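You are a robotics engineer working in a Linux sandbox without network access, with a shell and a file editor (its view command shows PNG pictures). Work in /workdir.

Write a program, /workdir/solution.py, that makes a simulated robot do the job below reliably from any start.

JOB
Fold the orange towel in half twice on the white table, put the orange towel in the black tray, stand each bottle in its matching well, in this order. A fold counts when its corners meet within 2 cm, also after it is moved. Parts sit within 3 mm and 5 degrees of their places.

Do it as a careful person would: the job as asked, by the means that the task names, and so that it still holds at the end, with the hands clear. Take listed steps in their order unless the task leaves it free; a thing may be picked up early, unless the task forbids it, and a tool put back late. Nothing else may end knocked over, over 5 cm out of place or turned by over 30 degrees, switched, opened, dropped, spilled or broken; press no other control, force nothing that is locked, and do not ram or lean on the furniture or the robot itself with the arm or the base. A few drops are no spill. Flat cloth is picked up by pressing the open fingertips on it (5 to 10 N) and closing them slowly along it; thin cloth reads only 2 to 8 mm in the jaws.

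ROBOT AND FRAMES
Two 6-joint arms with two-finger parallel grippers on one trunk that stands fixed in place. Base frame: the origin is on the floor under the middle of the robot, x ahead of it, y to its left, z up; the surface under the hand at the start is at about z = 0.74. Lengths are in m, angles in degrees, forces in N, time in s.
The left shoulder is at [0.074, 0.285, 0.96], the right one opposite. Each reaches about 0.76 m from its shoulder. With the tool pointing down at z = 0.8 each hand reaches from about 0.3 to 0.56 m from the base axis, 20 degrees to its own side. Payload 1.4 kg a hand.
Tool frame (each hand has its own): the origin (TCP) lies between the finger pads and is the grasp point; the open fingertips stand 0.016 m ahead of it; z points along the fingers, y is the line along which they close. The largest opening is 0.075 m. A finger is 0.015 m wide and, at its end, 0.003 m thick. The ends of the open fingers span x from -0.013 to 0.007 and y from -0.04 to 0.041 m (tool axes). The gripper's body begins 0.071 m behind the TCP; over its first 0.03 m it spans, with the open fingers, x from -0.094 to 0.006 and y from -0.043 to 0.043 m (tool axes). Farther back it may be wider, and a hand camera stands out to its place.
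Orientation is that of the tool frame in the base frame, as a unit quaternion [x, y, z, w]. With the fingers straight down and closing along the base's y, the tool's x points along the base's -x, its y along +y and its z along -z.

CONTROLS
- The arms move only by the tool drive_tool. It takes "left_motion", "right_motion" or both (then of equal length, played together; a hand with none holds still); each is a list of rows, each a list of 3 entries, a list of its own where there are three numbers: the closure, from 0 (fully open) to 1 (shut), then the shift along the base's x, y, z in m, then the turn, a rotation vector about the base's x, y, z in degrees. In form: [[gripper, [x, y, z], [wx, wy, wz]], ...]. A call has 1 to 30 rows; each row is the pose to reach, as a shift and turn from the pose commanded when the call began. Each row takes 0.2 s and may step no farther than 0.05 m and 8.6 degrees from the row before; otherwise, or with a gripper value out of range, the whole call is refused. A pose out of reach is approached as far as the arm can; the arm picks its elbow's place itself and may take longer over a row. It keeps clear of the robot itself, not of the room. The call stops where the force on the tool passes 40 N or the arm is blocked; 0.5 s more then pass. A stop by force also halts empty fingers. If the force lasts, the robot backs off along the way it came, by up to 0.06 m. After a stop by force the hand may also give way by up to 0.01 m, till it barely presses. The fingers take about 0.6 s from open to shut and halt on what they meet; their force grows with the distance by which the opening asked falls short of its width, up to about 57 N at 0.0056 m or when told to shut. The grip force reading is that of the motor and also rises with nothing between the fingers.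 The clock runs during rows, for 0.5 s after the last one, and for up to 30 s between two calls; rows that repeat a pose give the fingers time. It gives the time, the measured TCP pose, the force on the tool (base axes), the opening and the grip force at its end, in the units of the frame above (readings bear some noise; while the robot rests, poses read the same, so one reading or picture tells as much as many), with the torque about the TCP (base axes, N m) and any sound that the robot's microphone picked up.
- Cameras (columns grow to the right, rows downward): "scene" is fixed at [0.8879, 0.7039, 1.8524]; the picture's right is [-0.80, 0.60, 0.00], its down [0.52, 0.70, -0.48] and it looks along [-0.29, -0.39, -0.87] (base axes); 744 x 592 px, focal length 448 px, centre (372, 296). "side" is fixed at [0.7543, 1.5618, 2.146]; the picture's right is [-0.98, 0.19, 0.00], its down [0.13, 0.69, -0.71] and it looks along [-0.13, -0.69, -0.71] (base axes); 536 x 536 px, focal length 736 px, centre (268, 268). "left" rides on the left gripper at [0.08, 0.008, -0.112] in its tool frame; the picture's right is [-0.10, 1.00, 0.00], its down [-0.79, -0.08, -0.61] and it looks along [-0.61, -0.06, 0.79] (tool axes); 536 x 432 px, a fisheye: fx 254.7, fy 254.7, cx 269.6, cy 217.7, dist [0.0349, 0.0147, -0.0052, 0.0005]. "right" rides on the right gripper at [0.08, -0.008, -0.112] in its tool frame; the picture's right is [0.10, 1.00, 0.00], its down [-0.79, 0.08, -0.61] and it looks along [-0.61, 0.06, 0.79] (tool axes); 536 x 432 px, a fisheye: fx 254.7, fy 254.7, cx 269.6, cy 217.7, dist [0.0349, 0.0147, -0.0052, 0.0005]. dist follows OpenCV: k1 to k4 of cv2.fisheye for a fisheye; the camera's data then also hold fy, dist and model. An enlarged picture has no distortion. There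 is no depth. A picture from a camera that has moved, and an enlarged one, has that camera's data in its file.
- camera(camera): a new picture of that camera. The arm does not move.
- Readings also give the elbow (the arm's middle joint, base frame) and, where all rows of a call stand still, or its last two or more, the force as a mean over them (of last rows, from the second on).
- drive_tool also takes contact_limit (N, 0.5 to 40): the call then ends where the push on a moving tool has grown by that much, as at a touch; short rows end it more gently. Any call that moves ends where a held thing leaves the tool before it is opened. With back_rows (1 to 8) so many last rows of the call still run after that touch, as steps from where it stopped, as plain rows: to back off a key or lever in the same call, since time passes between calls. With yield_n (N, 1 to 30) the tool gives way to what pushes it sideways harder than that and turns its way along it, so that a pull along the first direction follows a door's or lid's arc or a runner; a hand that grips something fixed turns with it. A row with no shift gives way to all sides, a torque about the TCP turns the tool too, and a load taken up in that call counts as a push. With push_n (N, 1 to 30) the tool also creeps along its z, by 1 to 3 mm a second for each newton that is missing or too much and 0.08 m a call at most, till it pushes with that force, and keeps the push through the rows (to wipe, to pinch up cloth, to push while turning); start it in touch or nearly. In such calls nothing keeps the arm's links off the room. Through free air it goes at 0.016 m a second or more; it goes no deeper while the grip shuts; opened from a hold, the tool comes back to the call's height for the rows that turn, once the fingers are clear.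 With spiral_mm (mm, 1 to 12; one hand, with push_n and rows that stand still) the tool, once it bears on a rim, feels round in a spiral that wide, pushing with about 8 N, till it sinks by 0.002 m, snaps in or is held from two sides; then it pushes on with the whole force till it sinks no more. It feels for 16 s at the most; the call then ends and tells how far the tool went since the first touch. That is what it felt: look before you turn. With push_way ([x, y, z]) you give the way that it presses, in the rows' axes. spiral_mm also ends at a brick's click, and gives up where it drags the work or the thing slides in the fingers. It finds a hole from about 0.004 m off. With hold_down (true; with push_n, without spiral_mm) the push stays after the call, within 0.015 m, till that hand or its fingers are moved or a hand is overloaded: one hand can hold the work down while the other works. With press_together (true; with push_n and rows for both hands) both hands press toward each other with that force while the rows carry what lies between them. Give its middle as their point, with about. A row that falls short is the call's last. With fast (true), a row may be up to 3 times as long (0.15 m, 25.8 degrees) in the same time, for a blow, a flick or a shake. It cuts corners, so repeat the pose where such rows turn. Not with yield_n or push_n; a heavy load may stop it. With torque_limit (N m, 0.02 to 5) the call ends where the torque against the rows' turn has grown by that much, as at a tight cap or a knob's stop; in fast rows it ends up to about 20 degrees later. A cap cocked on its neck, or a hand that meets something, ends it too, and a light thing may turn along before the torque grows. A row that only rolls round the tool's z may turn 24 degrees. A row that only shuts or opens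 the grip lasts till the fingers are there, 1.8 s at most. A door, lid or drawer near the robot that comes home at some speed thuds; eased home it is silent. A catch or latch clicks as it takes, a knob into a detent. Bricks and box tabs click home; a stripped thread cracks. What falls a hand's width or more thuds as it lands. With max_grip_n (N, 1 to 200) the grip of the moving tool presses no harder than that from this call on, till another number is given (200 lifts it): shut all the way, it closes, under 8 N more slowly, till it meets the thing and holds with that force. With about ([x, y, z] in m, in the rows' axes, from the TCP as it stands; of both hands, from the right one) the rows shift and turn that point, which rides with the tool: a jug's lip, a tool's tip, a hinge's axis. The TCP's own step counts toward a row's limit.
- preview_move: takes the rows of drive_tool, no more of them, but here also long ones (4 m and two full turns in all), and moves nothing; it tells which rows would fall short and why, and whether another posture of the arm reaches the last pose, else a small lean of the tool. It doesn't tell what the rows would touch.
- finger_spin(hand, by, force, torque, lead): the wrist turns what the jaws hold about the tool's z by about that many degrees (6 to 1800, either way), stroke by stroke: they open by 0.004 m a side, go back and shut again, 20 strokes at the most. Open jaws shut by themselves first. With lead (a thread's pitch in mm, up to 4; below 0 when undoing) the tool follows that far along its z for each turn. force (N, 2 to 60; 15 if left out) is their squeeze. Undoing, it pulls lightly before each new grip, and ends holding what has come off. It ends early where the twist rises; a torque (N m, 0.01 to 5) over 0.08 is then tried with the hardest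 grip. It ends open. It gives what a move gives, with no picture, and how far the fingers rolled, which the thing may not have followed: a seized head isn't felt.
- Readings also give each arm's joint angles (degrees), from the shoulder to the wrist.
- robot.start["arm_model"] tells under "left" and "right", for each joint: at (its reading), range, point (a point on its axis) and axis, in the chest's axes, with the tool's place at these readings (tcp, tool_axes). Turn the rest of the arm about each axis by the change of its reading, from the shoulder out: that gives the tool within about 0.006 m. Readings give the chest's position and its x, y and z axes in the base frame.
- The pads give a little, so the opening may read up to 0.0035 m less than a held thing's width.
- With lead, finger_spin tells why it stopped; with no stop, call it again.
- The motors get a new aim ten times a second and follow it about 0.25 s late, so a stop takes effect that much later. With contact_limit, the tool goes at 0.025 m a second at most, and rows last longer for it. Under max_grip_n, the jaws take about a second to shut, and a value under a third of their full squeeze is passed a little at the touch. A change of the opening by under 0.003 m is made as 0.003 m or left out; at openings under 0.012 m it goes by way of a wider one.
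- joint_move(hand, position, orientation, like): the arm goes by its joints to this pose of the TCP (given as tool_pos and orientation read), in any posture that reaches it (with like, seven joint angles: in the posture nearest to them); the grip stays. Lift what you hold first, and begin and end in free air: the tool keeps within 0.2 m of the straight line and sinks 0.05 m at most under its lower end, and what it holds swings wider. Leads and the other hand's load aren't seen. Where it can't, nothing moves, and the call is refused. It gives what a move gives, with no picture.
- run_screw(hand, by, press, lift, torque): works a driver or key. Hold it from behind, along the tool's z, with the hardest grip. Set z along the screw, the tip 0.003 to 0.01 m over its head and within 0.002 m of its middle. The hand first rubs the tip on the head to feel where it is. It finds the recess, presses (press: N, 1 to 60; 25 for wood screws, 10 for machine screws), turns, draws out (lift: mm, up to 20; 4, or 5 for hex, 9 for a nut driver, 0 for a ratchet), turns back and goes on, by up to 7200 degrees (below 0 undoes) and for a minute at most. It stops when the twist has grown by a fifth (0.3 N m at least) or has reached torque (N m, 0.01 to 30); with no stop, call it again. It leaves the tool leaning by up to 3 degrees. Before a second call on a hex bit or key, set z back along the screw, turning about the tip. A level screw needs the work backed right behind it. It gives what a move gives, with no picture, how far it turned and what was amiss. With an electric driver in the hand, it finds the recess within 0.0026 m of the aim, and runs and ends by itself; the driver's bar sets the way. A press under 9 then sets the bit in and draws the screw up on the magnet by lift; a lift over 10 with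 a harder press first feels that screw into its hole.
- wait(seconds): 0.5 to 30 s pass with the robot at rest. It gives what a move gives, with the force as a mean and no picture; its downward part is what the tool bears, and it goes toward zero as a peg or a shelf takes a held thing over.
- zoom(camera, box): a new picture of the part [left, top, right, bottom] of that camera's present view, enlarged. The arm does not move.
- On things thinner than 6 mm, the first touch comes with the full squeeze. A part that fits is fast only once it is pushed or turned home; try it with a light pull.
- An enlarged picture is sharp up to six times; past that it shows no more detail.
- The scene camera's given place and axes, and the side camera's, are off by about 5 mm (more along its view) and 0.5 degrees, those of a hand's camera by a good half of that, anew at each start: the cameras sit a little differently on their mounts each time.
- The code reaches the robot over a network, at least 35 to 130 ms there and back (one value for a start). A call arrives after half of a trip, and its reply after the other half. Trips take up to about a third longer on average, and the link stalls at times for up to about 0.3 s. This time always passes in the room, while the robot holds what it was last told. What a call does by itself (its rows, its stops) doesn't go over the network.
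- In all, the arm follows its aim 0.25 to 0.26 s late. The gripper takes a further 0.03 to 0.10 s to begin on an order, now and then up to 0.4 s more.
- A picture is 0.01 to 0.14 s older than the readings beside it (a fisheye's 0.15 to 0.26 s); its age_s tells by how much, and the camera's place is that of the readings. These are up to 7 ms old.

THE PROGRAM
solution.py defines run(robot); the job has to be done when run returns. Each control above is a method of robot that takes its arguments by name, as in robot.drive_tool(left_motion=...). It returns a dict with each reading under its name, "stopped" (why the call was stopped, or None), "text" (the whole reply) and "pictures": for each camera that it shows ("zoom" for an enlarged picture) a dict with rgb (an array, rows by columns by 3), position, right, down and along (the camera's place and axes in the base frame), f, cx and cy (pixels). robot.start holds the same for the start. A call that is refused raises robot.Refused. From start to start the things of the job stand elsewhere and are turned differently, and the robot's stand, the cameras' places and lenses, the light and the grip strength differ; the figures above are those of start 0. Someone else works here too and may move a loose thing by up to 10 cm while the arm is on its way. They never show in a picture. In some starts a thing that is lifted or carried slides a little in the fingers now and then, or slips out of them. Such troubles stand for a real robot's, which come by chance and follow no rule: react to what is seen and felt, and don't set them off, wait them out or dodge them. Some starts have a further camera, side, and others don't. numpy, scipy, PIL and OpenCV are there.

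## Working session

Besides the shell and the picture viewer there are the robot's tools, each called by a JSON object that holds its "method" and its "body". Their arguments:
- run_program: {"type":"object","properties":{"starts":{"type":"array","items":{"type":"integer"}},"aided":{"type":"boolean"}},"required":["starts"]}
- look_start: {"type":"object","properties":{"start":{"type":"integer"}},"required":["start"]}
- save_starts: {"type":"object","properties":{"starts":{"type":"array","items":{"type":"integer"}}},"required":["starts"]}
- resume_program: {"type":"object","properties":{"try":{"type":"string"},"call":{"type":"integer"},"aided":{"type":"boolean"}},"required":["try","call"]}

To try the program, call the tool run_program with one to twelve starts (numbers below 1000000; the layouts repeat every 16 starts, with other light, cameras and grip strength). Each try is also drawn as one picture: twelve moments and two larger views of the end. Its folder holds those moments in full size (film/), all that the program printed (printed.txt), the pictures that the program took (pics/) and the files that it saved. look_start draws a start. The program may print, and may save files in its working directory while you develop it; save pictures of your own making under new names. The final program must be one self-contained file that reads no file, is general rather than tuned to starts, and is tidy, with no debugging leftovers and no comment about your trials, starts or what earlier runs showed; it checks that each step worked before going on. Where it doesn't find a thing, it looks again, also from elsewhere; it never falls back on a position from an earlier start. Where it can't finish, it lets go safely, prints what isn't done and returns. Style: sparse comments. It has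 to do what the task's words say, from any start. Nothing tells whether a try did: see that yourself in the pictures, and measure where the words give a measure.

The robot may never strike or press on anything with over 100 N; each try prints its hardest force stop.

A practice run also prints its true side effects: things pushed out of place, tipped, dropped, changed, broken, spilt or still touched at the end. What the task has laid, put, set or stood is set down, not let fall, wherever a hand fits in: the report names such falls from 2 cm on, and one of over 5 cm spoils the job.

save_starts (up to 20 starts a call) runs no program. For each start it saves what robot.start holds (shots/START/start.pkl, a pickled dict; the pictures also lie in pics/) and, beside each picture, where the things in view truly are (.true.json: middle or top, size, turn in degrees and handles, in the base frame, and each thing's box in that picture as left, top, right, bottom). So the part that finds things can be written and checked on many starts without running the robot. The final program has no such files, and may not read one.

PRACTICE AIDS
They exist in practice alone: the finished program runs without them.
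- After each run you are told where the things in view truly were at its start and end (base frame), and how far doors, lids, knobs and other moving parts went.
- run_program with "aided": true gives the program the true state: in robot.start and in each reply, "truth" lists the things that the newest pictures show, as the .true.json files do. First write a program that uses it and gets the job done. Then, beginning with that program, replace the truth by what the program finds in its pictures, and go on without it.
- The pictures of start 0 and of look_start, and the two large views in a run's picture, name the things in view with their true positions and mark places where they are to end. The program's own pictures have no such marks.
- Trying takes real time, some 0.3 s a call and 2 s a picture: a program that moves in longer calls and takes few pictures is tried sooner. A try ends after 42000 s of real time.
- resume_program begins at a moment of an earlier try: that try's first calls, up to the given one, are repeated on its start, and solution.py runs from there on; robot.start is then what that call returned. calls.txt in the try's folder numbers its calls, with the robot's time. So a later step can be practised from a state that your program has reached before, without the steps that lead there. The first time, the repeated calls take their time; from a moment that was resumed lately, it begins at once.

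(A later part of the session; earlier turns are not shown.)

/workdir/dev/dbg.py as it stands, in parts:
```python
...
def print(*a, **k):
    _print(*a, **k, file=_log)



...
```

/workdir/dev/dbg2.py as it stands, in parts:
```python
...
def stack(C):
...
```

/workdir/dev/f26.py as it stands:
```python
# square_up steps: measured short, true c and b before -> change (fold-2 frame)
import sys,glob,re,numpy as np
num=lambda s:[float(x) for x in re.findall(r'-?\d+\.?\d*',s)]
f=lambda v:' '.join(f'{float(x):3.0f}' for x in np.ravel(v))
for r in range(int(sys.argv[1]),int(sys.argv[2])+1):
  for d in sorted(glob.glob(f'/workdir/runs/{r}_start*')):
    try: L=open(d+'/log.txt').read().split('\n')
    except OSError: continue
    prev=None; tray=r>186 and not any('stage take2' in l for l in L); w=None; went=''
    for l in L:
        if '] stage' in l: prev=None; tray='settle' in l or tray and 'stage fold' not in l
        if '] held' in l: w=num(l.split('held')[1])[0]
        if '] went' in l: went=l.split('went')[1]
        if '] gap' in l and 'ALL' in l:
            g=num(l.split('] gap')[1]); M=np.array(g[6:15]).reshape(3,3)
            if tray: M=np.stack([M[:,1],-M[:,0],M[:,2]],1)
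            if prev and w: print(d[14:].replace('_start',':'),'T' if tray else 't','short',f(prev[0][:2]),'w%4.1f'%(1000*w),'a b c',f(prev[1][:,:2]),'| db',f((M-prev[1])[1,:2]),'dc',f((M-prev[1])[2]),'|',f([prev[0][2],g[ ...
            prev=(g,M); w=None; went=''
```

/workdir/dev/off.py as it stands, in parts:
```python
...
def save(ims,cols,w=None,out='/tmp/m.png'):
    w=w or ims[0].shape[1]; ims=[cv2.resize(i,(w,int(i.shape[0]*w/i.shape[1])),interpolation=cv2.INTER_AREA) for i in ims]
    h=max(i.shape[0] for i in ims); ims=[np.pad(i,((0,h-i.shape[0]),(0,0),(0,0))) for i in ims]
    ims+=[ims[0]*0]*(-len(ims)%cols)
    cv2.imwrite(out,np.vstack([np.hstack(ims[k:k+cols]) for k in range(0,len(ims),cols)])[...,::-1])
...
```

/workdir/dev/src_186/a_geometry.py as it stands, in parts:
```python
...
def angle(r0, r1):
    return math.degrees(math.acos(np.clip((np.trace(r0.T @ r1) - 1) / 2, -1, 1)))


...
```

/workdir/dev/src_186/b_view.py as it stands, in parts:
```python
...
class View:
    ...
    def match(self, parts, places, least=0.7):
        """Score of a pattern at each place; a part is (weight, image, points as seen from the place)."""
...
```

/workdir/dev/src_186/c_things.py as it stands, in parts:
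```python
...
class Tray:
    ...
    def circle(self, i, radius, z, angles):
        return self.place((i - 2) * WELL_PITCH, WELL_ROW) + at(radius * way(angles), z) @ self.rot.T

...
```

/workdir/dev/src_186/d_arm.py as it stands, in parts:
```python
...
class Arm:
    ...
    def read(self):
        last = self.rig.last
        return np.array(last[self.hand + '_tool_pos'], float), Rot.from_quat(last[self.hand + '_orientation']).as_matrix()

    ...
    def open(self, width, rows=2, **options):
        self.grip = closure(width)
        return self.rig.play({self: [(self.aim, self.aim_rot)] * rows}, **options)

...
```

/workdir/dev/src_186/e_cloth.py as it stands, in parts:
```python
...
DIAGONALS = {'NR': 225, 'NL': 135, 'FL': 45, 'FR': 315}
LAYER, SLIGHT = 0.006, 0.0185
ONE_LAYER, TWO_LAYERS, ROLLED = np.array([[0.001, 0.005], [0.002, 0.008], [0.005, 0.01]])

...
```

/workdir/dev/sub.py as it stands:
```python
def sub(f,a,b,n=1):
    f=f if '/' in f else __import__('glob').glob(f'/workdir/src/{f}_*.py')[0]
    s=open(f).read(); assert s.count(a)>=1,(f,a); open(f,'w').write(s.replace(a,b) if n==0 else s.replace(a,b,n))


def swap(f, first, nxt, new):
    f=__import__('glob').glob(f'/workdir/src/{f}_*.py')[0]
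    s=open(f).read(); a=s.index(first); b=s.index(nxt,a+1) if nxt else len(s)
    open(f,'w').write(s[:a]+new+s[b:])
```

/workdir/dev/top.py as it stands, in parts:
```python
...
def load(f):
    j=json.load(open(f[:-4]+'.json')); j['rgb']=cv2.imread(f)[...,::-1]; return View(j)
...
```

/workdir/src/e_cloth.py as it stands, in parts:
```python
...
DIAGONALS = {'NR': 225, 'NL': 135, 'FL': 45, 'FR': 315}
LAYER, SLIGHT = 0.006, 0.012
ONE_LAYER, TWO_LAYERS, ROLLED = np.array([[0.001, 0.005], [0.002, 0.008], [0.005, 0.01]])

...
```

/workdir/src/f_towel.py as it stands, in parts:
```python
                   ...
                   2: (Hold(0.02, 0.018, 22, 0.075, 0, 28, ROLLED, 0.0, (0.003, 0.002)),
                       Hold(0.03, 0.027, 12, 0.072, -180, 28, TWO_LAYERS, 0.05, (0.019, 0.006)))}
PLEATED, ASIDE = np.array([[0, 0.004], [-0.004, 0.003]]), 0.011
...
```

{"method": "run_program", "body": {"starts": [416,417,419,424,425,428,429,430,432,440,443,445], "aided": true}}

```text
start 416: the program ran to its end; ended at 579 s after 365 calls; force stops 0; side effects: none; picture: runs/193_start416/film.png
truly, at the start (base frame, m): orange towel middle [0.423, 0.229, 0.76], its own corners [[0.398, 0.278, 0.743], [0.293, 0.218, 0.743], [0.557, 0.095, 0.746], [0.434, 0.325, 0.747]], 35% lying open; white table top [0.55, 0.065, 0.74], turned -90.0 degrees; black tray top [0.37, -0.158, 0.744], turned -90.0 degrees; glaze bottle middle [0.266, -0.332, 0.795], turned 4.0 degrees; polish bottle middle [0.383, -0.345, 0.795], turned -53.0 degrees; sealant bottle middle [0.661, -0.224, 0.79], turned -32.0 degrees; compound bottle middle [0.274, -0.435, 0.79], turned 103.0 degrees; wax bottle middle [0.682, -0.352, 0.785], turned -171.0 degrees; black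 tray middle [0.37, -0.125, 0.755], turned -90.0 degrees
truly, at the end (base frame, m): orange towel middle [0.359, -0.148, 0.757], its own corners [[0.264, -0.077, 0.757], [0.288, -0.061, 0.774], [0.28, -0.07, 0.753], [0.278, -0.07, 0.747]], 27% lying open; white table top [0.55, 0.065, 0.74], turned -90.0 degrees; black tray top [0.37, -0.158, 0.744], turned -90.0 degrees; glaze bottle middle [0.266, -0.332, 0.795], turned 4.0 degrees; polish bottle middle [0.383, -0.345, 0.795], turned -53.0 degrees; sealant bottle middle [0.661, -0.224, 0.79], turned -32.0 degrees; compound bottle middle [0.274, -0.435, 0.79], turned 103.0 degrees; wax bottle middle [0.682, -0.352, 0.785], turned -171.0 degrees; black tray middle [0.37, -0.125, 0.755], turned -90.0 degrees

start 417: the program ran to its end; ended at 646 s after 419 calls; force stops 0; side effects: none; picture: runs/193_start417/film.png
truly, at the start (base frame, m): orange towel middle [0.506, 0.284, 0.761], its own corners [[0.497, 0.341, 0.743], [0.38, 0.297, 0.743], [0.609, 0.182, 0.745], [0.541, 0.387, 0.744]], 31% lying open; white table top [0.6, 0.065, 0.74], turned -90.0 degrees; black tray top [0.42, -0.158, 0.744], turned -90.0 degrees; glaze bottle middle [0.331, -0.355, 0.795], turned 174.0 degrees; polish bottle middle [0.449, -0.423, 0.795], turned 26.0 degrees; sealant bottle middle [0.375, -0.418, 0.79], turned -113.0 degrees; compound bottle middle [0.449, -0.331, 0.79], turned 153.0 degrees; wax bottle middle [0.698, -0.322, 0.785], turned 121.0 degrees; black tray middle [0.42, -0.125, 0.755], turned -90.0 degrees
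truly, at the end (base frame, m): orange towel middle [0.416, -0.16, 0.758], its own corners [[0.329, -0.077, 0.759], [0.34, -0.061, 0.749], [0.342, -0.083, 0.751], [0.357, -0.07, 0.748]], 27% lying open; white table top [0.6, 0.065, 0.74], turned -90.0 degrees; black tray top [0.42, -0.158, 0.744], turned -90.0 degrees; glaze bottle middle [0.331, -0.355, 0.795], turned 174.0 degrees; polish bottle middle [0.449, -0.423, 0.795], turned 26.0 degrees; sealant bottle middle [0.375, -0.418, 0.79], turned -113.0 degrees; compound bottle middle [0.449, -0.331, 0.79], turned 153.0 degrees; wax bottle middle [0.698, -0.322, 0.785], turned 121.0 degrees; black tray middle [0.42, -0.125, 0.755], turned -90.0 degrees

start 419: the program ran to its end; ended at 686 s after 444 calls; force stops 0; side effects: none; picture: runs/193_start419/film.png
truly, at the start (base frame, m): orange towel middle [0.486, 0.254, 0.76], its own corners [[0.396, 0.308, 0.743], [0.38, 0.19, 0.743], [0.67, 0.215, 0.745], [0.472, 0.356, 0.745]], 33% lying open; white table top [0.6, 0.065, 0.74], turned -90.0 degrees; black tray top [0.42, -0.158, 0.744], turned -90.0 degrees; glaze bottle middle [0.506, -0.456, 0.795], turned -60.0 degrees; polish bottle middle [0.4, -0.483, 0.795], turned 138.0 degrees; sealant bottle middle [0.682, -0.286, 0.79], turned 160.0 degrees; compound bottle middle [0.368, -0.352, 0.79], turned 158.0 degrees; wax bottle middle [0.59, -0.333, 0.785], turned 37.0 degrees; black tray middle [0.42, -0.125, 0.755], turned -90.0 degrees; timing belt middle [0.48, -0.785, 0.751], turned 0.0 degrees; brown kit box lid flap middle [0.435, -0.891, 0.741], turned to 0.0 degrees (shut 90.0, open 0.0)
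truly, at the end (base frame, m): orange towel middle [0.427, -0.154, 0.756], its own corners [[0.358, -0.052, 0.76], [0.361, -0.053, 0.754], [0.361, -0.055, 0.748], [0.359, -0.061, 0.767]], 25% lying open; white table top [0.6, 0.065, 0.74], turned -90.0 degrees; black tray top [0.42, -0.158, 0.744], turned -90.0 degrees; glaze bottle middle [0.506, -0.456, 0.795], turned -60.0 degrees; polish bottle middle [0.4, -0.483, 0.795], turned 138.0 degrees; sealant bottle middle [0.682, -0.286, 0.79], turned 160.0 degrees; compound bottle middle [0.368, -0.352, 0.79], turned 158.0 degrees; wax bottle middle [0.59, -0.333, 0.785], turned 37.0 degrees; black tray middle [0.42, -0.125, 0.755], turned -90.0 degrees
truly, parts that move: brown kit box lid flap turns from 90 (shut) to 0 (open) degrees: 0 at the start, 0 to 0 on the way, 0 at the end

start 424: the program ran to its end; ended at 518 s after 354 calls; force stops 0; side effects: none; picture: runs/193_start424/film.png
truly, at the start (base frame, m): orange towel middle [0.514, 0.331, 0.757], its own corners [[0.42, 0.381, 0.743], [0.425, 0.267, 0.743], [0.696, 0.282, 0.746], [0.507, 0.446, 0.744]], 37% lying open; white table top [0.6, 0.165, 0.74], turned -90.0 degrees; black tray top [0.42, -0.058, 0.744], turned -90.0 degrees; glaze bottle middle [0.317, -0.303, 0.795], turned -42.0 degrees; polish bottle middle [0.559, -0.305, 0.795], turned 73.0 degrees; sealant bottle middle [0.497, -0.231, 0.79], turned 166.0 degrees; compound bottle middle [0.666, -0.306, 0.79], turned -68.0 degrees; wax bottle middle [0.35, -0.231, 0.785], turned 157.0 degrees; black tray middle [0.42, -0.025, 0.755], turned -90.0 degrees; timing belt middle [0.48, -0.685, 0.751], turned 0.0 degrees; brown kit box lid flap middle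 [0.435, -0.791, 0.741], turned to 0.0 degrees (shut 90.0, open 0.0); brown kit box left lid wing middle [0.324, -0.893, 0.741], turned to 0.0 degrees (shut 90.0, open 0.0); brown kit box lid middle [0.435, -0.897, 0.741], turned to 0.0 degrees (shut 90.0, open 0.0)
truly, at the end (base frame, m): orange towel middle [0.42, -0.051, 0.756], its own corners [[0.353, 0.036, 0.751], [0.348, 0.029, 0.747], [0.336, 0.037, 0.76], [0.34, 0.049, 0.751]], 27% lying open; white table top [0.6, 0.165, 0.74], turned -90.0 degrees; black tray top [0.42, -0.058, 0.744], turned -90.0 degrees; glaze bottle middle [0.317, -0.303, 0.795], turned -42.0 degrees; polish bottle middle [0.559, -0.305, 0.795], turned 73.0 degrees; sealant bottle middle [0.497, -0.231, 0.79], turned 166.0 degrees; compound bottle middle [0.666, -0.306, 0.79], turned -68.0 degrees; wax bottle middle [0.35, -0.231, 0.785], turned 157.0 degrees; timing belt middle [0.48, -0.685, 0.751], turned 0.0 degrees
truly, parts that move: brown kit box lid flap turns from 90 (shut) to 0 (open) degrees: 0 at the start, 0 to 0 on the way, 0 at the end; brown kit box left lid wing turns from 90 (shut) to 0 (open) degrees: 0 at the start, 0 to 0 on the way, 0 at the end; brown kit box lid turns from 90 (shut) to 0 (open) degrees: 0 at the start, 0 to 0 on the way, 0 at the end

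start 425: the program ran to its end; ended at 762 s after 490 calls; force stops 0; side effects: none; picture: runs/193_start425/film.png
truly, at the start (base frame, m): orange towel middle [0.547, 0.208, 0.759], its own corners [[0.536, 0.275, 0.744], [0.444, 0.196, 0.743], [0.683, 0.078, 0.745], [0.569, 0.313, 0.745]], 33% lying open; white table top [0.65, 0.015, 0.74], turned -90.0 degrees; black tray top [0.47, -0.208, 0.744], turned -90.0 degrees; glaze bottle middle [0.366, -0.401, 0.795], turned -32.0 degrees; polish bottle middle [0.578, -0.475, 0.795], turned -21.0 degrees; sealant bottle middle [0.5, -0.46, 0.79], turned -180.0 degrees; compound bottle middle [0.461, -0.383, 0.79], turned -35.0 degrees; wax bottle middle [0.689, -0.463, 0.785], turned 178.0 degrees; black tray middle [0.47, -0.175, 0.755], turned -90.0 degrees
truly, at the end (base frame, m): orange towel middle [0.461, -0.204, 0.757], its own corners [[0.384, -0.148, 0.764], [0.387, -0.118, 0.749], [0.382, -0.116, 0.755], [0.379, -0.129, 0.758]], 27% lying open; white table top [0.65, 0.015, 0.74], turned -90.0 degrees; black tray top [0.47, -0.208, 0.744], turned -90.0 degrees; glaze bottle middle [0.366, -0.401, 0.795], turned -32.0 degrees; polish bottle middle [0.578, -0.475, 0.795], turned -21.0 degrees; sealant bottle middle [0.5, -0.46, 0.79], turned -180.0 degrees; compound bottle middle [0.461, -0.383, 0.79], turned -35.0 degrees; wax bottle middle [0.689, -0.463, 0.785], turned 178.0 degrees; black tray middle [0.47, -0.175, 0.755], turned -90.0 degrees

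start 428: the program ran to its end; ended at 560 s after 370 calls; force stops 0; side effects: none; picture: runs/193_start428/film.png
truly, at the start (base frame, m): orange towel middle [0.568, 0.34, 0.758], its own corners [[0.517, 0.393, 0.743], [0.452, 0.284, 0.743], [0.734, 0.286, 0.746], [0.581, 0.444, 0.743]], 36% lying open; white table top [0.65, 0.115, 0.74], turned -90.0 degrees; black tray top [0.47, -0.108, 0.744], turned -90.0 degrees; glaze bottle middle [0.397, -0.325, 0.795], turned 175.0 degrees; polish bottle middle [0.549, -0.28, 0.795], turned -102.0 degrees; sealant bottle middle [0.729, -0.203, 0.79], turned 67.0 degrees; compound bottle middle [0.321, -0.295, 0.79], turned -160.0 degrees; wax bottle middle [0.527, -0.355, 0.785], turned 179.0 degrees; black tray middle [0.47, -0.075, 0.755], turned -90.0 degrees
truly, at the end (base frame, m): orange towel middle [0.463, -0.11, 0.756], its own corners [[0.383, -0.017, 0.758], [0.388, -0.016, 0.753], [0.388, -0.019, 0.747], [0.384, -0.028, 0.766]], 26% lying open; white table top [0.65, 0.115, 0.74], turned -90.0 degrees; black tray top [0.47, -0.108, 0.744], turned -90.0 degrees; glaze bottle middle [0.397, -0.325, 0.795], turned 175.0 degrees; polish bottle middle [0.549, -0.28, 0.795], turned -102.0 degrees; sealant bottle middle [0.729, -0.203, 0.79], turned 67.0 degrees; compound bottle middle [0.321, -0.295, 0.79], turned -160.0 degrees; wax bottle middle [0.527, -0.355, 0.785], turned 179.0 degrees

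start 429: the program ran to its end; ended at 827 s after 527 calls; force stops 0; side effects: none; picture: runs/193_start429/film.png
truly, at the start (base frame, m): orange towel middle [0.463, 0.168, 0.761], its own corners [[0.446, 0.237, 0.743], [0.363, 0.152, 0.743], [0.596, 0.103, 0.743], [0.467, 0.261, 0.757]], 29% lying open; white table top [0.65, 0.015, 0.74], turned -90.0 degrees; black tray top [0.47, -0.208, 0.744], turned -90.0 degrees; glaze bottle middle [0.339, -0.383, 0.795], turned 102.0 degrees; polish bottle middle [0.507, -0.378, 0.795], turned -86.0 degrees; sealant bottle middle [0.317, -0.462, 0.79], turned 25.0 degrees; compound bottle middle [0.4, -0.479, 0.79], turned -57.0 degrees; wax bottle middle [0.639, -0.391, 0.785], turned -43.0 degrees; black tray middle [0.47, -0.175, 0.755], turned -90.0 degrees
truly, at the end (base frame, m): orange towel middle [0.466, -0.207, 0.756], its own corners [[0.387, -0.126, 0.765], [0.389, -0.115, 0.757], [0.392, -0.117, 0.752], [0.386, -0.122, 0.748]], 27% lying open; white table top [0.65, 0.015, 0.74], turned -90.0 degrees; black tray top [0.47, -0.208, 0.744], turned -90.0 degrees; glaze bottle middle [0.339, -0.383, 0.795], turned 102.0 degrees; polish bottle middle [0.507, -0.378, 0.795], turned -86.0 degrees; sealant bottle middle [0.317, -0.462, 0.79], turned 25.0 degrees; compound bottle middle [0.4, -0.479, 0.79], turned -57.0 degrees; wax bottle middle [0.639, -0.391, 0.785], turned -43.0 degrees; black tray middle [0.47, -0.175, 0.755], turned -90.0 degrees

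start 430: the program ran to its end; ended at 435 s after 292 calls; force stops 0; side effects: none; picture: runs/193_start430/film.png
truly, at the start (base frame, m): orange towel middle [0.505, 0.301, 0.761], its own corners [[0.462, 0.36, 0.743], [0.394, 0.252, 0.743], [0.676, 0.253, 0.745], [0.519, 0.42, 0.744]], 30% lying open; white table top [0.65, 0.115, 0.74], turned -90.0 degrees; black tray top [0.47, -0.108, 0.744], turned -90.0 degrees; glaze bottle middle [0.437, -0.388, 0.795], turned -154.0 degrees; polish bottle middle [0.514, -0.387, 0.795], turned -126.0 degrees; sealant bottle middle [0.534, -0.306, 0.79], turned -42.0 degrees; compound bottle middle [0.339, -0.334, 0.79], turned 60.0 degrees; wax bottle middle [0.788, -0.207, 0.785], turned 98.0 degrees; black tray middle [0.47, -0.075, 0.755], turned -90.0 degrees; timing belt middle [0.53, -0.735, 0.751], turned 0.0 degrees
truly, at the end (base frame, m): orange towel middle [0.467, -0.104, 0.757], its own corners [[0.389, -0.016, 0.762], [0.386, -0.017, 0.757], [0.387, -0.017, 0.751], [0.388, -0.024, 0.769]], 25% lying open; white table top [0.65, 0.115, 0.74], turned -90.0 degrees; black tray top [0.47, -0.108, 0.744], turned -90.0 degrees; glaze bottle middle [0.437, -0.388, 0.795], turned -154.0 degrees; polish bottle middle [0.514, -0.387, 0.795], turned -126.0 degrees; sealant bottle middle [0.534, -0.306, 0.79], turned -42.0 degrees; compound bottle middle [0.339, -0.334, 0.79], turned 60.0 degrees; wax bottle middle [0.788, -0.207, 0.785], turned 98.0 degrees

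start 432: the program ran to its end; ended at 562 s after 374 calls; force stops 0; side effects: none; picture: runs/193_start432/film.png
truly, at the start (base frame, m): orange towel middle [0.423, 0.229, 0.76], its own corners [[0.398, 0.278, 0.743], [0.293, 0.218, 0.743], [0.557, 0.095, 0.746], [0.434, 0.325, 0.747]], 35% lying open; white table top [0.55, 0.065, 0.74], turned -90.0 degrees; black tray top [0.37, -0.158, 0.744], turned -90.0 degrees; glaze bottle middle [0.266, -0.332, 0.795], turned 4.0 degrees; polish bottle middle [0.383, -0.345, 0.795], turned -53.0 degrees; sealant bottle middle [0.661, -0.224, 0.79], turned -32.0 degrees; compound bottle middle [0.274, -0.435, 0.79], turned 103.0 degrees; wax bottle middle [0.682, -0.352, 0.785], turned -171.0 degrees; black tray middle [0.37, -0.125, 0.755], turned -90.0 degrees; timing belt middle [0.43, -0.785, 0.751], turned 0.0 degrees; brown kit box lid flap middle [0.385, -0.891, 0.741], turned to 0.0 degrees (shut 90.0, open 0.0)
truly, at the end (base frame, m): orange towel middle [0.361, -0.157, 0.758], its own corners [[0.283, -0.071, 0.765], [0.288, -0.064, 0.763], [0.286, -0.071, 0.753], [0.281, -0.072, 0.747]], 26% lying open; white table top [0.55, 0.065, 0.74], turned -90.0 degrees; black tray top [0.37, -0.158, 0.744], turned -90.0 degrees; glaze bottle middle [0.266, -0.332, 0.795], turned 4.0 degrees; polish bottle middle [0.383, -0.345, 0.795], turned -53.0 degrees; sealant bottle middle [0.661, -0.224, 0.79], turned -32.0 degrees; compound bottle middle [0.274, -0.435, 0.79], turned 103.0 degrees; wax bottle middle [0.682, -0.352, 0.785], turned -171.0 degrees; black tray middle [0.37, -0.125, 0.755], turned -90.0 degrees
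truly, parts that move: brown kit box lid flap turns from 90 (shut) to 0 (open) degrees: 0 at the start, 0 to 0 on the way, 0 at the end

start 440: the program ran to its end; ended at 588 s after 372 calls; force stops 0; side effects: none; picture: runs/193_start440/film.png
truly, at the start (base frame, m): orange towel middle [0.514, 0.331, 0.757], its own corners [[0.42, 0.381, 0.743], [0.425, 0.267, 0.743], [0.696, 0.282, 0.746], [0.507, 0.446, 0.744]], 37% lying open; white table top [0.6, 0.165, 0.74], turned -90.0 degrees; black tray top [0.42, -0.058, 0.744], turned -90.0 degrees; glaze bottle middle [0.317, -0.303, 0.795], turned -42.0 degrees; polish bottle middle [0.559, -0.305, 0.795], turned 73.0 degrees; sealant bottle middle [0.497, -0.231, 0.79], turned 166.0 degrees; compound bottle middle [0.666, -0.306, 0.79], turned -68.0 degrees; wax bottle middle [0.35, -0.231, 0.785], turned 157.0 degrees; black tray middle [0.42, -0.025, 0.755], turned -90.0 degrees; timing belt middle [0.48, -0.685, 0.751], turned 0.0 degrees; brown kit box lid flap middle [0.435, -0.791, 0.741], turned to 0.0 degrees (shut 90.0, open 0.0)
truly, at the end (base frame, m): orange towel middle [0.421, -0.054, 0.757], its own corners [[0.349, 0.035, 0.762], [0.345, 0.037, 0.757], [0.344, 0.034, 0.751], [0.34, 0.03, 0.767]], 25% lying open; white table top [0.6, 0.165, 0.74], turned -90.0 degrees; black tray top [0.42, -0.058, 0.744], turned -90.0 degrees; glaze bottle middle [0.317, -0.303, 0.795], turned -42.0 degrees; polish bottle middle [0.559, -0.305, 0.795], turned 73.0 degrees; sealant bottle middle [0.497, -0.231, 0.79], turned 166.0 degrees; compound bottle middle [0.666, -0.306, 0.79], turned -68.0 degrees; wax bottle middle [0.35, -0.231, 0.785], turned 157.0 degrees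; timing belt middle [0.48, -0.685, 0.751], turned 0.0 degrees
truly, parts that move: brown kit box lid flap turns from 90 (shut) to 0 (open) degrees: 0 at the start, 0 to 0 on the way, 0 at the end

start 443: the program ran to its end; ended at 542 s after 382 calls; force stops 0; side effects: none; picture: runs/193_start443/film.png
truly, at the start (base frame, m): orange towel middle [0.482, 0.33, 0.759], its own corners [[0.441, 0.406, 0.744], [0.368, 0.296, 0.743], [0.646, 0.242, 0.745], [0.479, 0.433, 0.747]], 32% lying open; white table top [0.65, 0.115, 0.74], turned -90.0 degrees; black tray top [0.47, -0.108, 0.744], turned -90.0 degrees; glaze bottle middle [0.496, -0.403, 0.795], turned -163.0 degrees; polish bottle middle [0.49, -0.294, 0.795], turned -110.0 degrees; sealant bottle middle [0.338, -0.301, 0.79], turned 148.0 degrees; compound bottle middle [0.413, -0.314, 0.79], turned 54.0 degrees; wax bottle middle [0.42, -0.432, 0.785], turned 91.0 degrees; black tray middle [0.47, -0.075, 0.755], turned -90.0 degrees; timing belt middle [0.53, -0.735, 0.751], turned 0.0 degrees; brown kit box lid flap middle [0.485, -0.841, 0.741], turned to 0.0 degrees (shut 90.0, open 0.0); brown kit box left lid wing middle [0.374, -0.943, 0.741], turned to 0.0 degrees (shut 90.0, open 0.0)
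truly, at the end (base frame, m): orange towel middle [0.47, -0.107, 0.757], its own corners [[0.403, -0.001, 0.757], [0.401, -0.012, 0.752], [0.41, -0.012, 0.747], [0.4, -0.013, 0.766]], 26% lying open; white table top [0.65, 0.115, 0.74], turned -90.0 degrees; black tray top [0.47, -0.108, 0.744], turned -90.0 degrees; glaze bottle middle [0.496, -0.403, 0.795], turned -163.0 degrees; polish bottle middle [0.49, -0.294, 0.795], turned -110.0 degrees; sealant bottle middle [0.338, -0.301, 0.79], turned 148.0 degrees; compound bottle middle [0.413, -0.314, 0.79], turned 54.0 degrees; wax bottle middle [0.42, -0.432, 0.785], turned 91.0 degrees
truly, parts that move: brown kit box lid flap turns from 90 (shut) to 0 (open) degrees: 0 at the start, 0 to 0 on the way, 0 at the end; brown kit box left lid wing turns from 90 (shut) to 0 (open) degrees: 0 at the start, 0 to 0 on the way, 0 at the end

start 445: the program ran to its end; ended at 761 s after 460 calls; force stops 0; side effects: none; picture: runs/193_start445/film.png
truly, at the start (base frame, m): orange towel middle [0.463, 0.168, 0.761], its own corners [[0.446, 0.237, 0.743], [0.363, 0.152, 0.743], [0.596, 0.103, 0.743], [0.467, 0.261, 0.757]], 29% lying open; white table top [0.65, 0.015, 0.74], turned -90.0 degrees; black tray top [0.47, -0.208, 0.744], turned -90.0 degrees; glaze bottle middle [0.339, -0.383, 0.795], turned 102.0 degrees; polish bottle middle [0.507, -0.378, 0.795], turned -86.0 degrees; sealant bottle middle [0.317, -0.462, 0.79], turned 25.0 degrees; compound bottle middle [0.4, -0.479, 0.79], turned -57.0 degrees; wax bottle middle [0.639, -0.391, 0.785], turned -43.0 degrees; black tray middle [0.47, -0.175, 0.755], turned -90.0 degrees
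truly, at the end (base frame, m): orange towel middle [0.453, -0.208, 0.757], its own corners [[0.358, -0.153, 0.769], [0.353, -0.144, 0.747], [0.37, -0.138, 0.751], [0.369, -0.152, 0.747]], 27% lying open; white table top [0.65, 0.015, 0.74], turned -90.0 degrees; black tray top [0.47, -0.208, 0.744], turned -90.0 degrees; glaze bottle middle [0.339, -0.383, 0.795], turned 102.0 degrees; polish bottle middle [0.507, -0.378, 0.795], turned -86.0 degrees; sealant bottle middle [0.317, -0.462, 0.79], turned 25.0 degrees; compound bottle middle [0.4, -0.479, 0.79], turned -57.0 degrees; wax bottle middle [0.639, -0.391, 0.785], turned -43.0 degrees; black tray middle [0.47, -0.175, 0.755], turned -90.0 degrees
```

```bash
cd /workdir; python3 dev/f25.py 193 193; python3 dev/f26.py 193 193
```

```text
193:432 p0 f1  -1  -6  -2  -8 l  6 sp172 172 w  8 |  5  -1  14  -3  -3  -3 =17 3 |  0  -5   7  -6 -12   4 =21 2 11
193:429 p0 f1  -6 -10   3 -11 l  9 sp161 167 w  6 | 11  -3  13  -4   3  -6 =14 1 |  6  -6   7  -6  -7  -3 =14 3 11
193:445 p0 f1  -1 -12  15 -21 l 18 sp148 156 w  6 | 12  -4   4  17   4   1 =22 2 | 13  -3   4  17 -10  12 =27 3 19
193:424 p0 f1  -4 -10  17 -15 l 10 sp155 175 w  6 | 10  -2  16  10   4  -9 =22 2 |  7  -5  20   8   8  12 =22 1 22
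193:416 p0 f1  -3  -4  -9  -3 l  3 sp168 172 w  8 |  5  -3   8  -4  -5   0 =14 3 |  2  -3   5  -6 -15  15 =29 2 29
193:417 p0 f1  15  12  -6  13 l  0 sp172 164 w  4 |-16  12   7  13 -28  15 =35 2 |-15  16   7  16 -16  23 =28 3 29
193:425 p0 f1   4  -7   0 -17 l 10 sp172 178 w  6 |  7   5   2   7 -11   8 =18 1 |  0   3 -13   6 -27   8 =28 5 32
193:430 p1 f1   2   1   1  -9 l  7 sp172 171 w  8 | -2   3   4   0  -8   1 =12 2 |  0   1   1  -2  -7  -1 = 8 1  8
193:419 p1 f1   3  -2   2 -13 l 10 sp164 167 w  7 |  3   5   3   6  -9   5 =12 2 |  2  -0   3   3  -6   2 = 9 1  9
193:440 p1 f1  -1  -8   0 -13 l  8 sp177 165 w  6 |  5   4  12   1   3   5 =12 1 |  1  -1  -1  -5 -13   3 =15 3 10
193:428 p1 f1   1  -9  -3 -17 l 14 sp166 155 w  4 |  6   4   5   4 -17  -1 =24 2 |  3  -0   2   5  -9   4 =13 1 13
193:443 p1 f1  13   2   2  -5 l  1 sp171 163 w  8 | -6  14   5  14 -18  18 =25 2 |  0   9  11   7  -1  10 =13 1 13
193:416 t short  12   0 w 3.5 a b c   5  -3   8  -4  -5   0 | db   1  -1 dc  -4   6   3 |  14  21  [ 4.1 -0.3] [13.7 -6. ] 25
193:416 t short  18   0 w 4.3 a b c   5  -3   9  -5  -9   6 | db  -1   0 dc   2 -19   8 |  21  17  [ 3.  -2.5] [16.7 -7.3] 25
193:416 T short  16   0 w 3.5 a b c   2  -3   5  -6 -15  15 | db   4  -4 dc   8  -1  -2 |  29  29  [ 1.5 -3.6] [14.9 -6.4] 27
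193:417 t short  30   0 w 3.1 a b c  -7 -13 -23  -1 -35   2 | db   1  -2 dc  31  -5   2 |  35  22  [ 2.6 -2.4] [31.4 -6.2] 24
193:417 T short  20   0 w 3.1 a b c  -7 -16 -22  -0 -23   7 | db   1  -3 dc   9   3  -1 |  28  29  [ 3.7 -4.8] [19.2 -8.4] 22
193:417 T short  12   0 w 4.0 a b c  -7 -18 -21  -3 -14  10 | db  -1   1 dc  -2   1  -5 |  29  29  [  3.2 -10.5] [14.1 -8.1] 21
193:419 t short  14   0 w 3.0 a b c   3   5   3   6  -9   5 | db  -1   2 dc   1   8  -2 |  12  15  [ 9. -1.] [14.9 -4.9] 26
193:424 t short  16  15 w 3.4 a b c  10  -2  16  10   4  -9 | db   0   2 dc  11  21  -7 |  22  20  [6.5 1.1] [17.9  8.5] 20
193:425 T short  26   0 w 3.7 a b c   0   3 -13   6 -27   8 | db   1  -1 dc   1  -5   3 |  28  27  [ 1.6 -5. ] [25.5 -7.1] 27
193:425 T short  34   0 w 5.2 a b c   1   3 -12   5 -26   3 | db  -1   2 dc  -3  -8  -5 |  27  30 
193:425 T short  39   0 w 5.2 a b c   0   4 -13   7 -29  -5 | db   1  -1 dc   1  -6  -1 |  30  32 
193:425 T short  13   0 w 8.1 a b c   0   4 -12   6 -28 -11 | db   1   2 dc  -2  14   0 |  32  32 
193:428 t short  30   0 w 4.0 a b c   6   4   5   4 -17  -1 | db  -1   4 dc  26   8  -5 |  24  11  [3.6 1.1] [30.7 -4.6] 26
193:429 T short  13   0 w 4.1 a b c   6  -6   7  -6  -7  -3 | db   0   2 dc  -1   5   0 |  14  16  [ 2.5 -7.2] [11.4 -8.4] 27
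193:429 T short  18   0 w 4.6 a b c   5  -6   7  -4  -8   2 | db   0   1 dc   4  -3  -1 |  16  11  [ 1.7 -7.4] [16.2 -8.3] 25
193:430 t short  14   0 w 4.3 a b c  -2   3   4   0  -8   1 | db   1   1 dc  17   4  -2 |  12  11  [ 6.1 -1.3] [14.1 -5.4] 27
193:432 t short  17   0 w 3.8 a b c   5  -1  14  -3  -3  -3 | db   1   0 dc   2   1  10 |  17  16  [ 4. -2.] [18.7 -6.9] 27
193:432 t short  21   0 w 3.8 a b c   5  -1  15  -3  -1  -2 | db   0   2 dc  16 -15 -11 |  16  23  [3.9 1. ] [19.2 -6.3] 20
193:432 T short  18   0 w 3.8 a b c   0  -5   7  -6 -12   4 | db   1  -1 dc  13  -6   2 |  21  11  [ 1.1 -3.7] [17.7 -6.3] 26
193:440 T short  14   0 w 4.1 a b c   2  -1   0  -4 -13   6 | db   1  -1 dc   9  -2  -1 |  17  10  [ 4.9 -5.8] [13.7 -7.7] 20
193:443 t short  20   0 w 4.3 a b c  -6  14   5  14 -18  18 | db  -2   4 dc  23   5  -4 |  25  24  [ 6.3 -1.9] [22.7 -5. ] 28
193:445 t short   8  14 w 4.0 a b c  12  -4   4  17   4   1 | db   1  -1 dc   1   8  -3 |  22  21  [ 3.3 -0.7] [6.9 5.8] 26
193:445 T short  17   0 w 6.7 a b c  13  -3   4  17 -10  12 | db   3  -2 dc   2   0  -5 |  27  26 
193:445 T short  18   0 w 3.2 a b c  14  -1   7  15  -8  12 | db   1   1 dc   7  -1  14 |  26  19  [  1.2 -10.2] [17.2 -7.3] 27
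```

```bash
cd /workdir; cat > dev/su.py <<'E'
# pictures round the k-th square_up carry: before, held, after
import sys,re,glob
from PIL import Image
rows=[]
for a in sys.argv[1:]:
    r,s,k=a.split(':'); d=f'/workdir/runs/{r}_start{s}'; L=open(d+'/log.txt').read().split('\n')
    f=[x for x in sorted(glob.glob(d+'/pics/*.png')) if not x.split('/')[-1].startswith('000')]
    last=int(re.findall(r'\[\d+ p(\d+)\]',' '.join(L))[-1]); f=f[-last:]
    i=[n for n,l in enumerate(L) if '] went' in l][int(k)]
    p=lambda l:int(re.match(r'\[\d+ p(\d+)\]',l)[1])
    rows.append([f[p(x)-1] for x in ([l for l in L[:i] if '] gap' in l][-1],[l for l in L[i:] if '] snap' in l][0],[l for l in L[i:] if '] gap' in l][0])])
W=Image.new('RGB',(300*3*2,240*((len(rows)+1)//2)))
for j,row in enumerate(rows):
    for i,x in enumerate(row):
        m=Image.open(x)
        if i!=1: m=m.crop((150,40,400,240))
        W.paste(m.resize((300,240)),(300*i+900*(j%2),240*(j//2)))
W.resize((1500,W.height*5//6)).save('/tmp/m.png')
E
python3 dev/su.py 193:425:0 193:432:0 193:416:0 193:419:0 193:429:0 193:430:0 193:416:1 193:417:1
```

```text
(no output)
```

View /tmp/m.png

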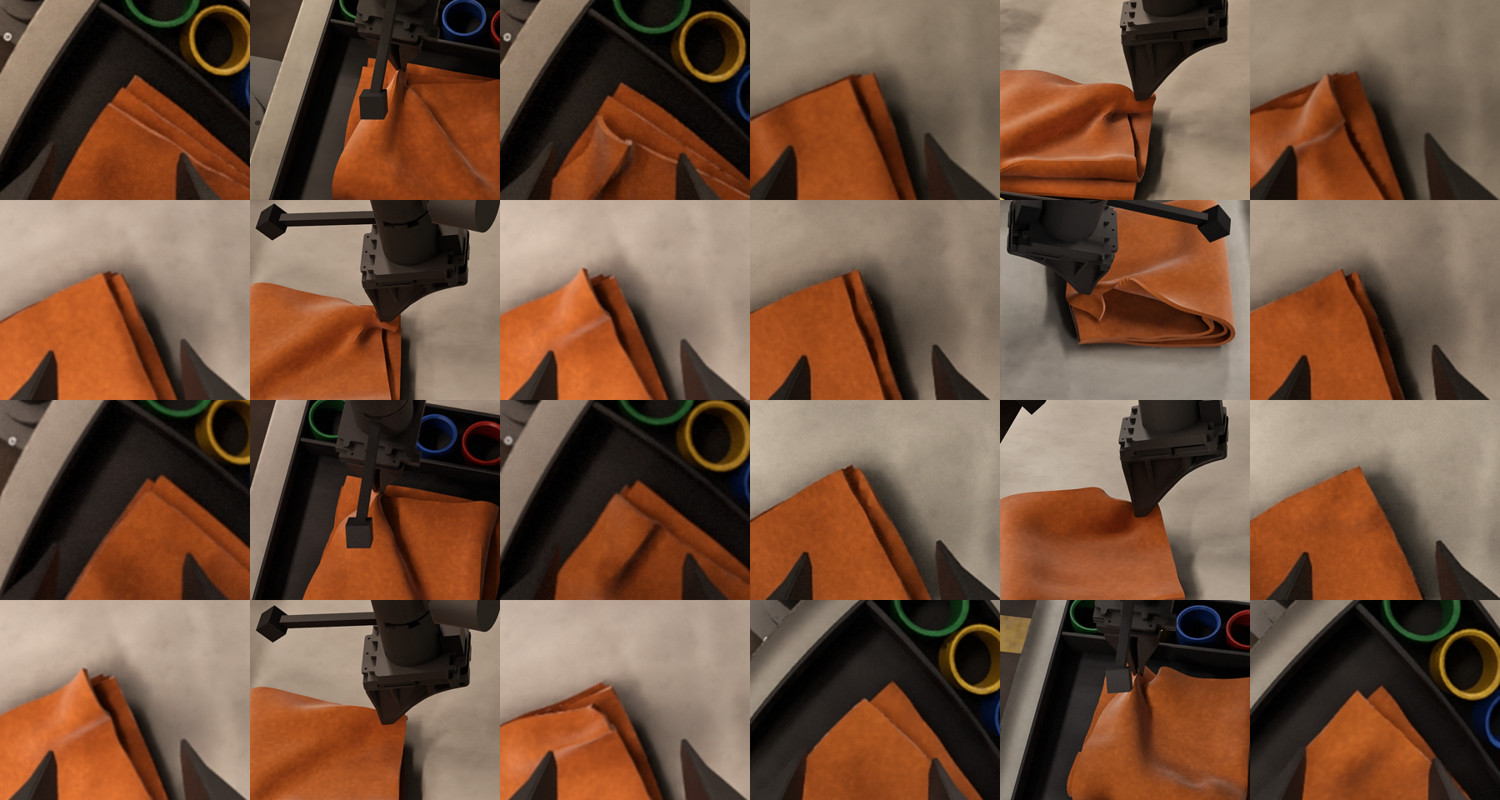

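```bash
cd /workdir; python3 - <<'E'
exec(open('dev/sub.py').read())
sub('e', "0.006, 0.012\n", "0.006, 0.0185\n")
sub('f', "(0.019, 0.006)", "(0.022, 0.0075)")
E
cat > dev/heaps.py <<'E'
import glob,re,pickle,json,numpy as np,cv2,sys
num=lambda s:[float(x) for x in re.findall(r'-?\d+\.?\d*',s)]
pick={0:'193_start416',1:'193_start417',2:'182_start354',3:'193_start419',4:'177_start324',5:'177_start325',6:'177_start326',7:'177_start327',8:'193_start424',9:'193_start425',10:'182_start378',11:'193_start443',12:'193_start428',13:'193_start429',14:'193_start430',15:'179_start335'}
T=[]
for k,d in pick.items():
    d='/workdir/runs/'+d; L=open(d+'/log.txt').read(); marks=pickle.load(open(d+'/marks.pkl','rb'))
    f=[x for x in sorted(glob.glob(d+'/pics/*.png')) if not x.split('/')[-1].startswith('000')]
    last=int(re.findall(r'\[\d+ p(\d+)\]',L)[-1]); f=f[-last:]; x=f[marks[0][0]-1]; c=json.load(open(x[:-3]+'json')); im=cv2.imread(x)
    C=np.array(num(re.findall(r'\] shape (.*)',L)[0])[2:10]).reshape(4,2)/1000; rim=marks[0][2][0]; m=(rim.min(0)+rim.max(0))/2; N=360; h=0.21
    u=(np.arange(N)/N-0.5)*2*h; P=np.stack(np.broadcast_arrays(m[0]-u[:,None],m[1]-u[None,:],0.75),-1)
    q=(P-c['position'])@np.array([c['right'],c['down'],c['along']]).T; r=np.hypot(q[...,0],q[...,1]); t=np.arctan2(r,q[...,2]); kk=c['dist']; td=t*(1+kk[0]*t**2+kk[1]*t**4+kk[2]*t**6+kk[3]*t**8)
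    o=cv2.remap(im,(c['cx']+c['f']*td*q[...,0]/r).astype(np.float32),(c['cy']+c['f']*td*q[...,1]/r).astype(np.float32),cv2.INTER_CUBIC)
    g=o.astype(float); mask=(g[...,2]-g[...,0])>0.55*g[...,2]; ii=np.argwhere(cv2.morphologyEx(mask.astype(np.uint8),cv2.MORPH_OPEN,np.ones((5,5)))&(g[...,2]>70)); off=(ii.min(0)+ii.max(0))/2-N/2
    if np.abs(off).max()<40: o=np.roll(o,(-off).astype(int),(0,1))
    px=lambda p:(int(N/2-(p[1]-m[1])/2/h*N),int(N/2-(p[0]-m[0])/2/h*N))
    o=np.ascontiguousarray(o)
    for i,p in enumerate(C): cv2.circle(o,px(p),3,(255,0,0),-1); cv2.putText(o,str(i),px(p),0,0.6,(255,0,0),2)
    for cc in marks[0][2][2]:
        if cc[2]>0.3: cv2.circle(o,px(cc[0]),7,(0,160,0),1)
    cv2.circle(o,px(marks[1][2][1][0]),5,(0,0,0),-1); cv2.putText(o,str(k),(5,20),0,0.7,(0,0,0),2); T.append(o)
cv2.imwrite('/tmp/m.png',np.vstack([np.hstack(T[i:i+4]) for i in range(0,16,4)]))
E
python3 dev/heaps.py
```

```text
(no output)
```

View /tmp/m.png

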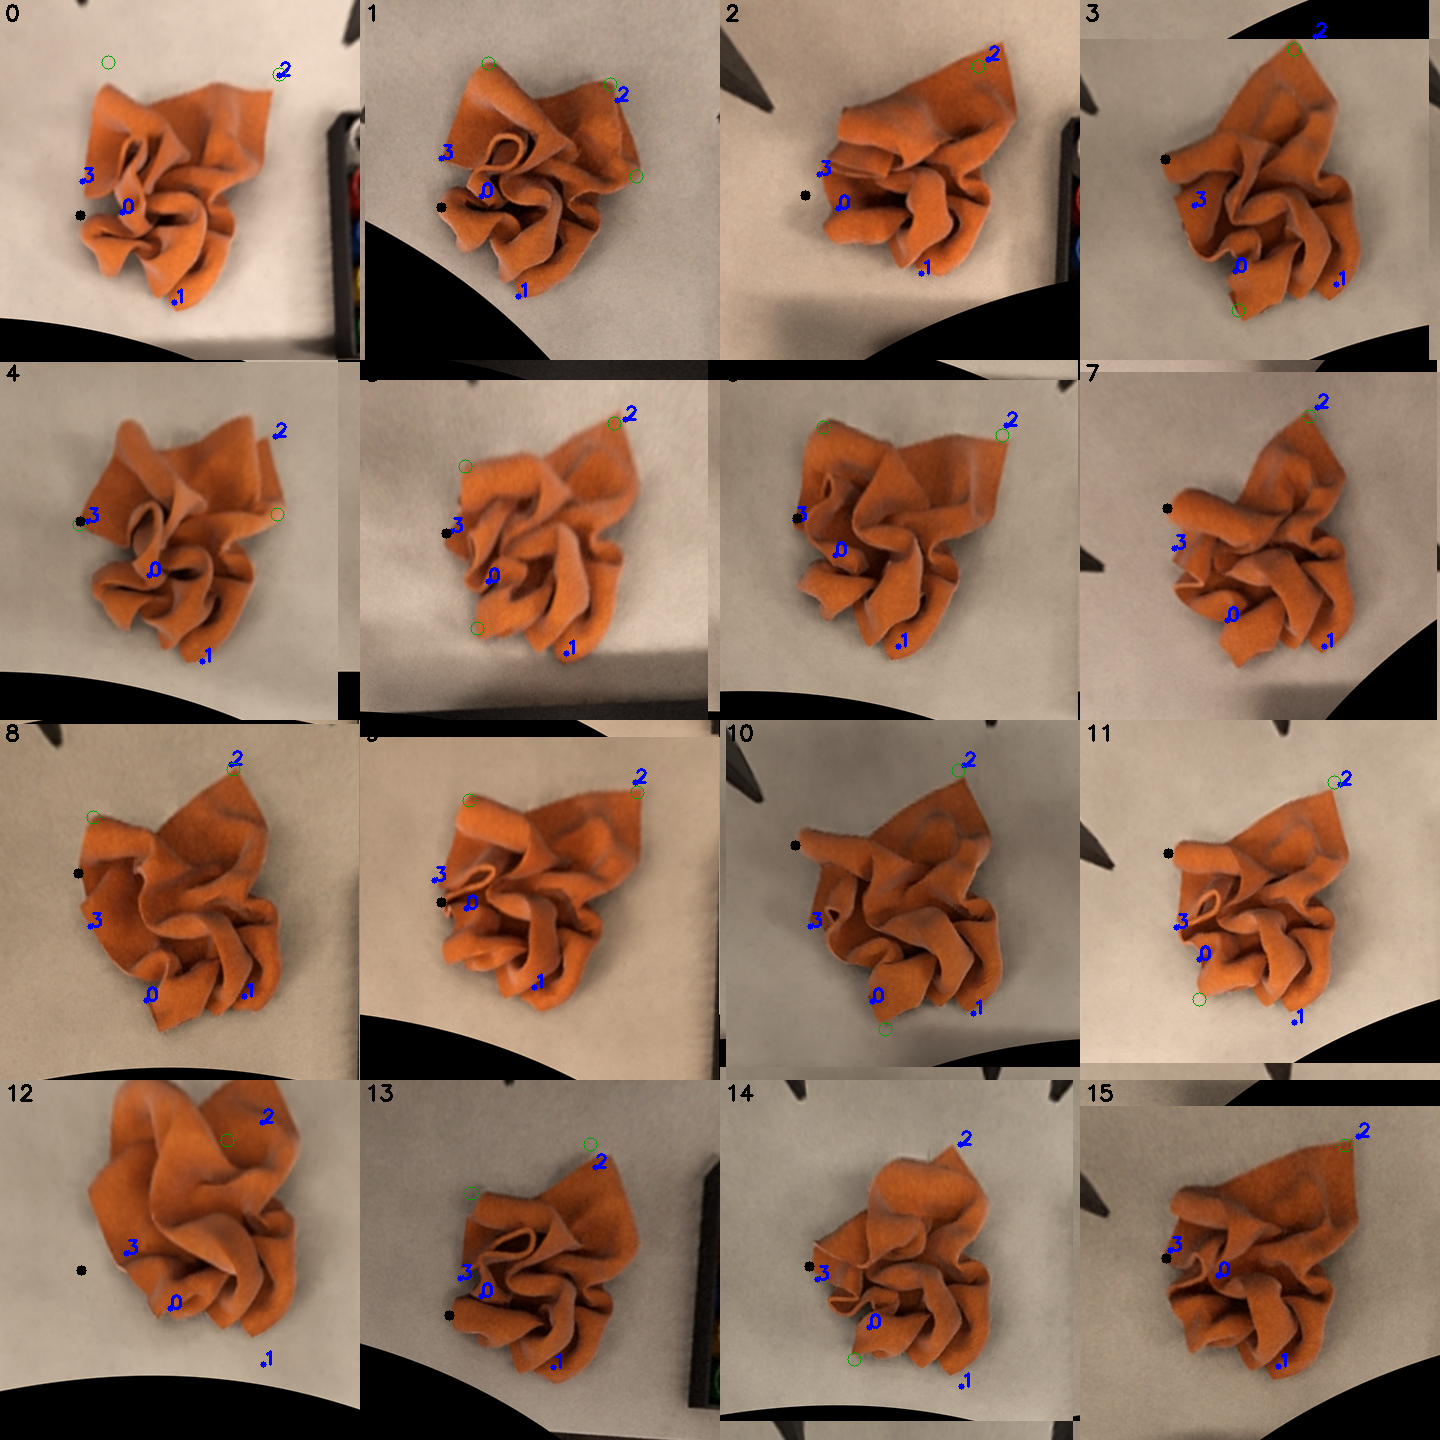

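```bash
cd /workdir; cat > dev/heaps2.py <<'E'
import glob,re,pickle,numpy as np,cv2
num=lambda s:[float(x) for x in re.findall(r'-?\d+\.?\d*',s)]
R={}
for d in sorted(glob.glob('/workdir/runs/1[7-9]?_start*')):
    try: L=open(d+'/log.txt').read(); marks=pickle.load(open(d+'/marks.pkl','rb'))
    except OSError: continue
    v=num(re.findall(r'\] shape (.*)',L)[0])
    if v[0]>0.45 or len(v)<10: continue
    C=np.array(v[2:10]).reshape(4,2)@[1,1j]/1000; rim=marks[0][2][0]; M=cv2.moments(rim.astype(np.float32)*1000); m=(M['m10']+1j*M['m01'])/M['m00']/1000; z=rim@[1,1j]
    ang=lambda w:np.degrees(np.angle(w)); r=np.abs(z-m)*(np.abs(ang(z-m)+35)<45); tail=z[r>r.max()-0.01].mean()
    R.setdefault(int(d.split('start')[1])%16,[]).append((ang(tail-m),ang(C[2]-m),ang(C[3]-m),ang(C[3]-m)-ang(tail-m),1000*abs(C[3]-m),1000*abs(C[3]-tail),1000*np.abs(z-C[3]).min(),ang(marks[1][2][1][0]@[1,1j]-m)))
print('tail c2 c3 diff r3 d3tail in grab')
for k in sorted(R): print(k,len(R[k]),np.mean(R[k],0).round().astype(int),np.ptp(R[k],axis=0).round().astype(int)[[3,7]])
E
python3 dev/heaps2.py
```

```text
tail c2 c3 diff r3 d3tail in grab
0 5 [-48 -50 100 149 109 257   7 119] [2 1]
1 3 [-42 -48  81 122 111 213   4 110] [2 1]
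2 4 [-33 -33  84 117 103 224   3  96] [2 1]
3 4 [-11 -16 104 115  92 216  14  75] [3 1]
4 3 [-30 -44  82 113 112 213   9  84] [1 0]
5 5 [-31 -34  83 114 109 221   4  87] [6 2]
6 3 [-51 -49  88 139 114 258   3  87] [0 1]
7 2 [-18 -19  88 106 109 217   1  67] [1 1]
8 8 [-20 -18 103 124 113 244   3  72] [1 6]
9 4 [-47 -43  85 132 120 255   8  91] [ 1 11]
10 5 [-20 -21 103 123 121 249   1  62] [2 1]
11 7 [-30 -33 106 136 108 247   2  63] [2 1]
12 5 [-20 -28  78  98  72 175  35  92] [3 1]
13 5 [-24 -28 100 124  99 217   8 119] [1 1]
14 6 [-17 -21  98 115 113 220   2  90] [1 1]
15 3 [-36 -38  84 121 109 236   1  89] [0 1]
```

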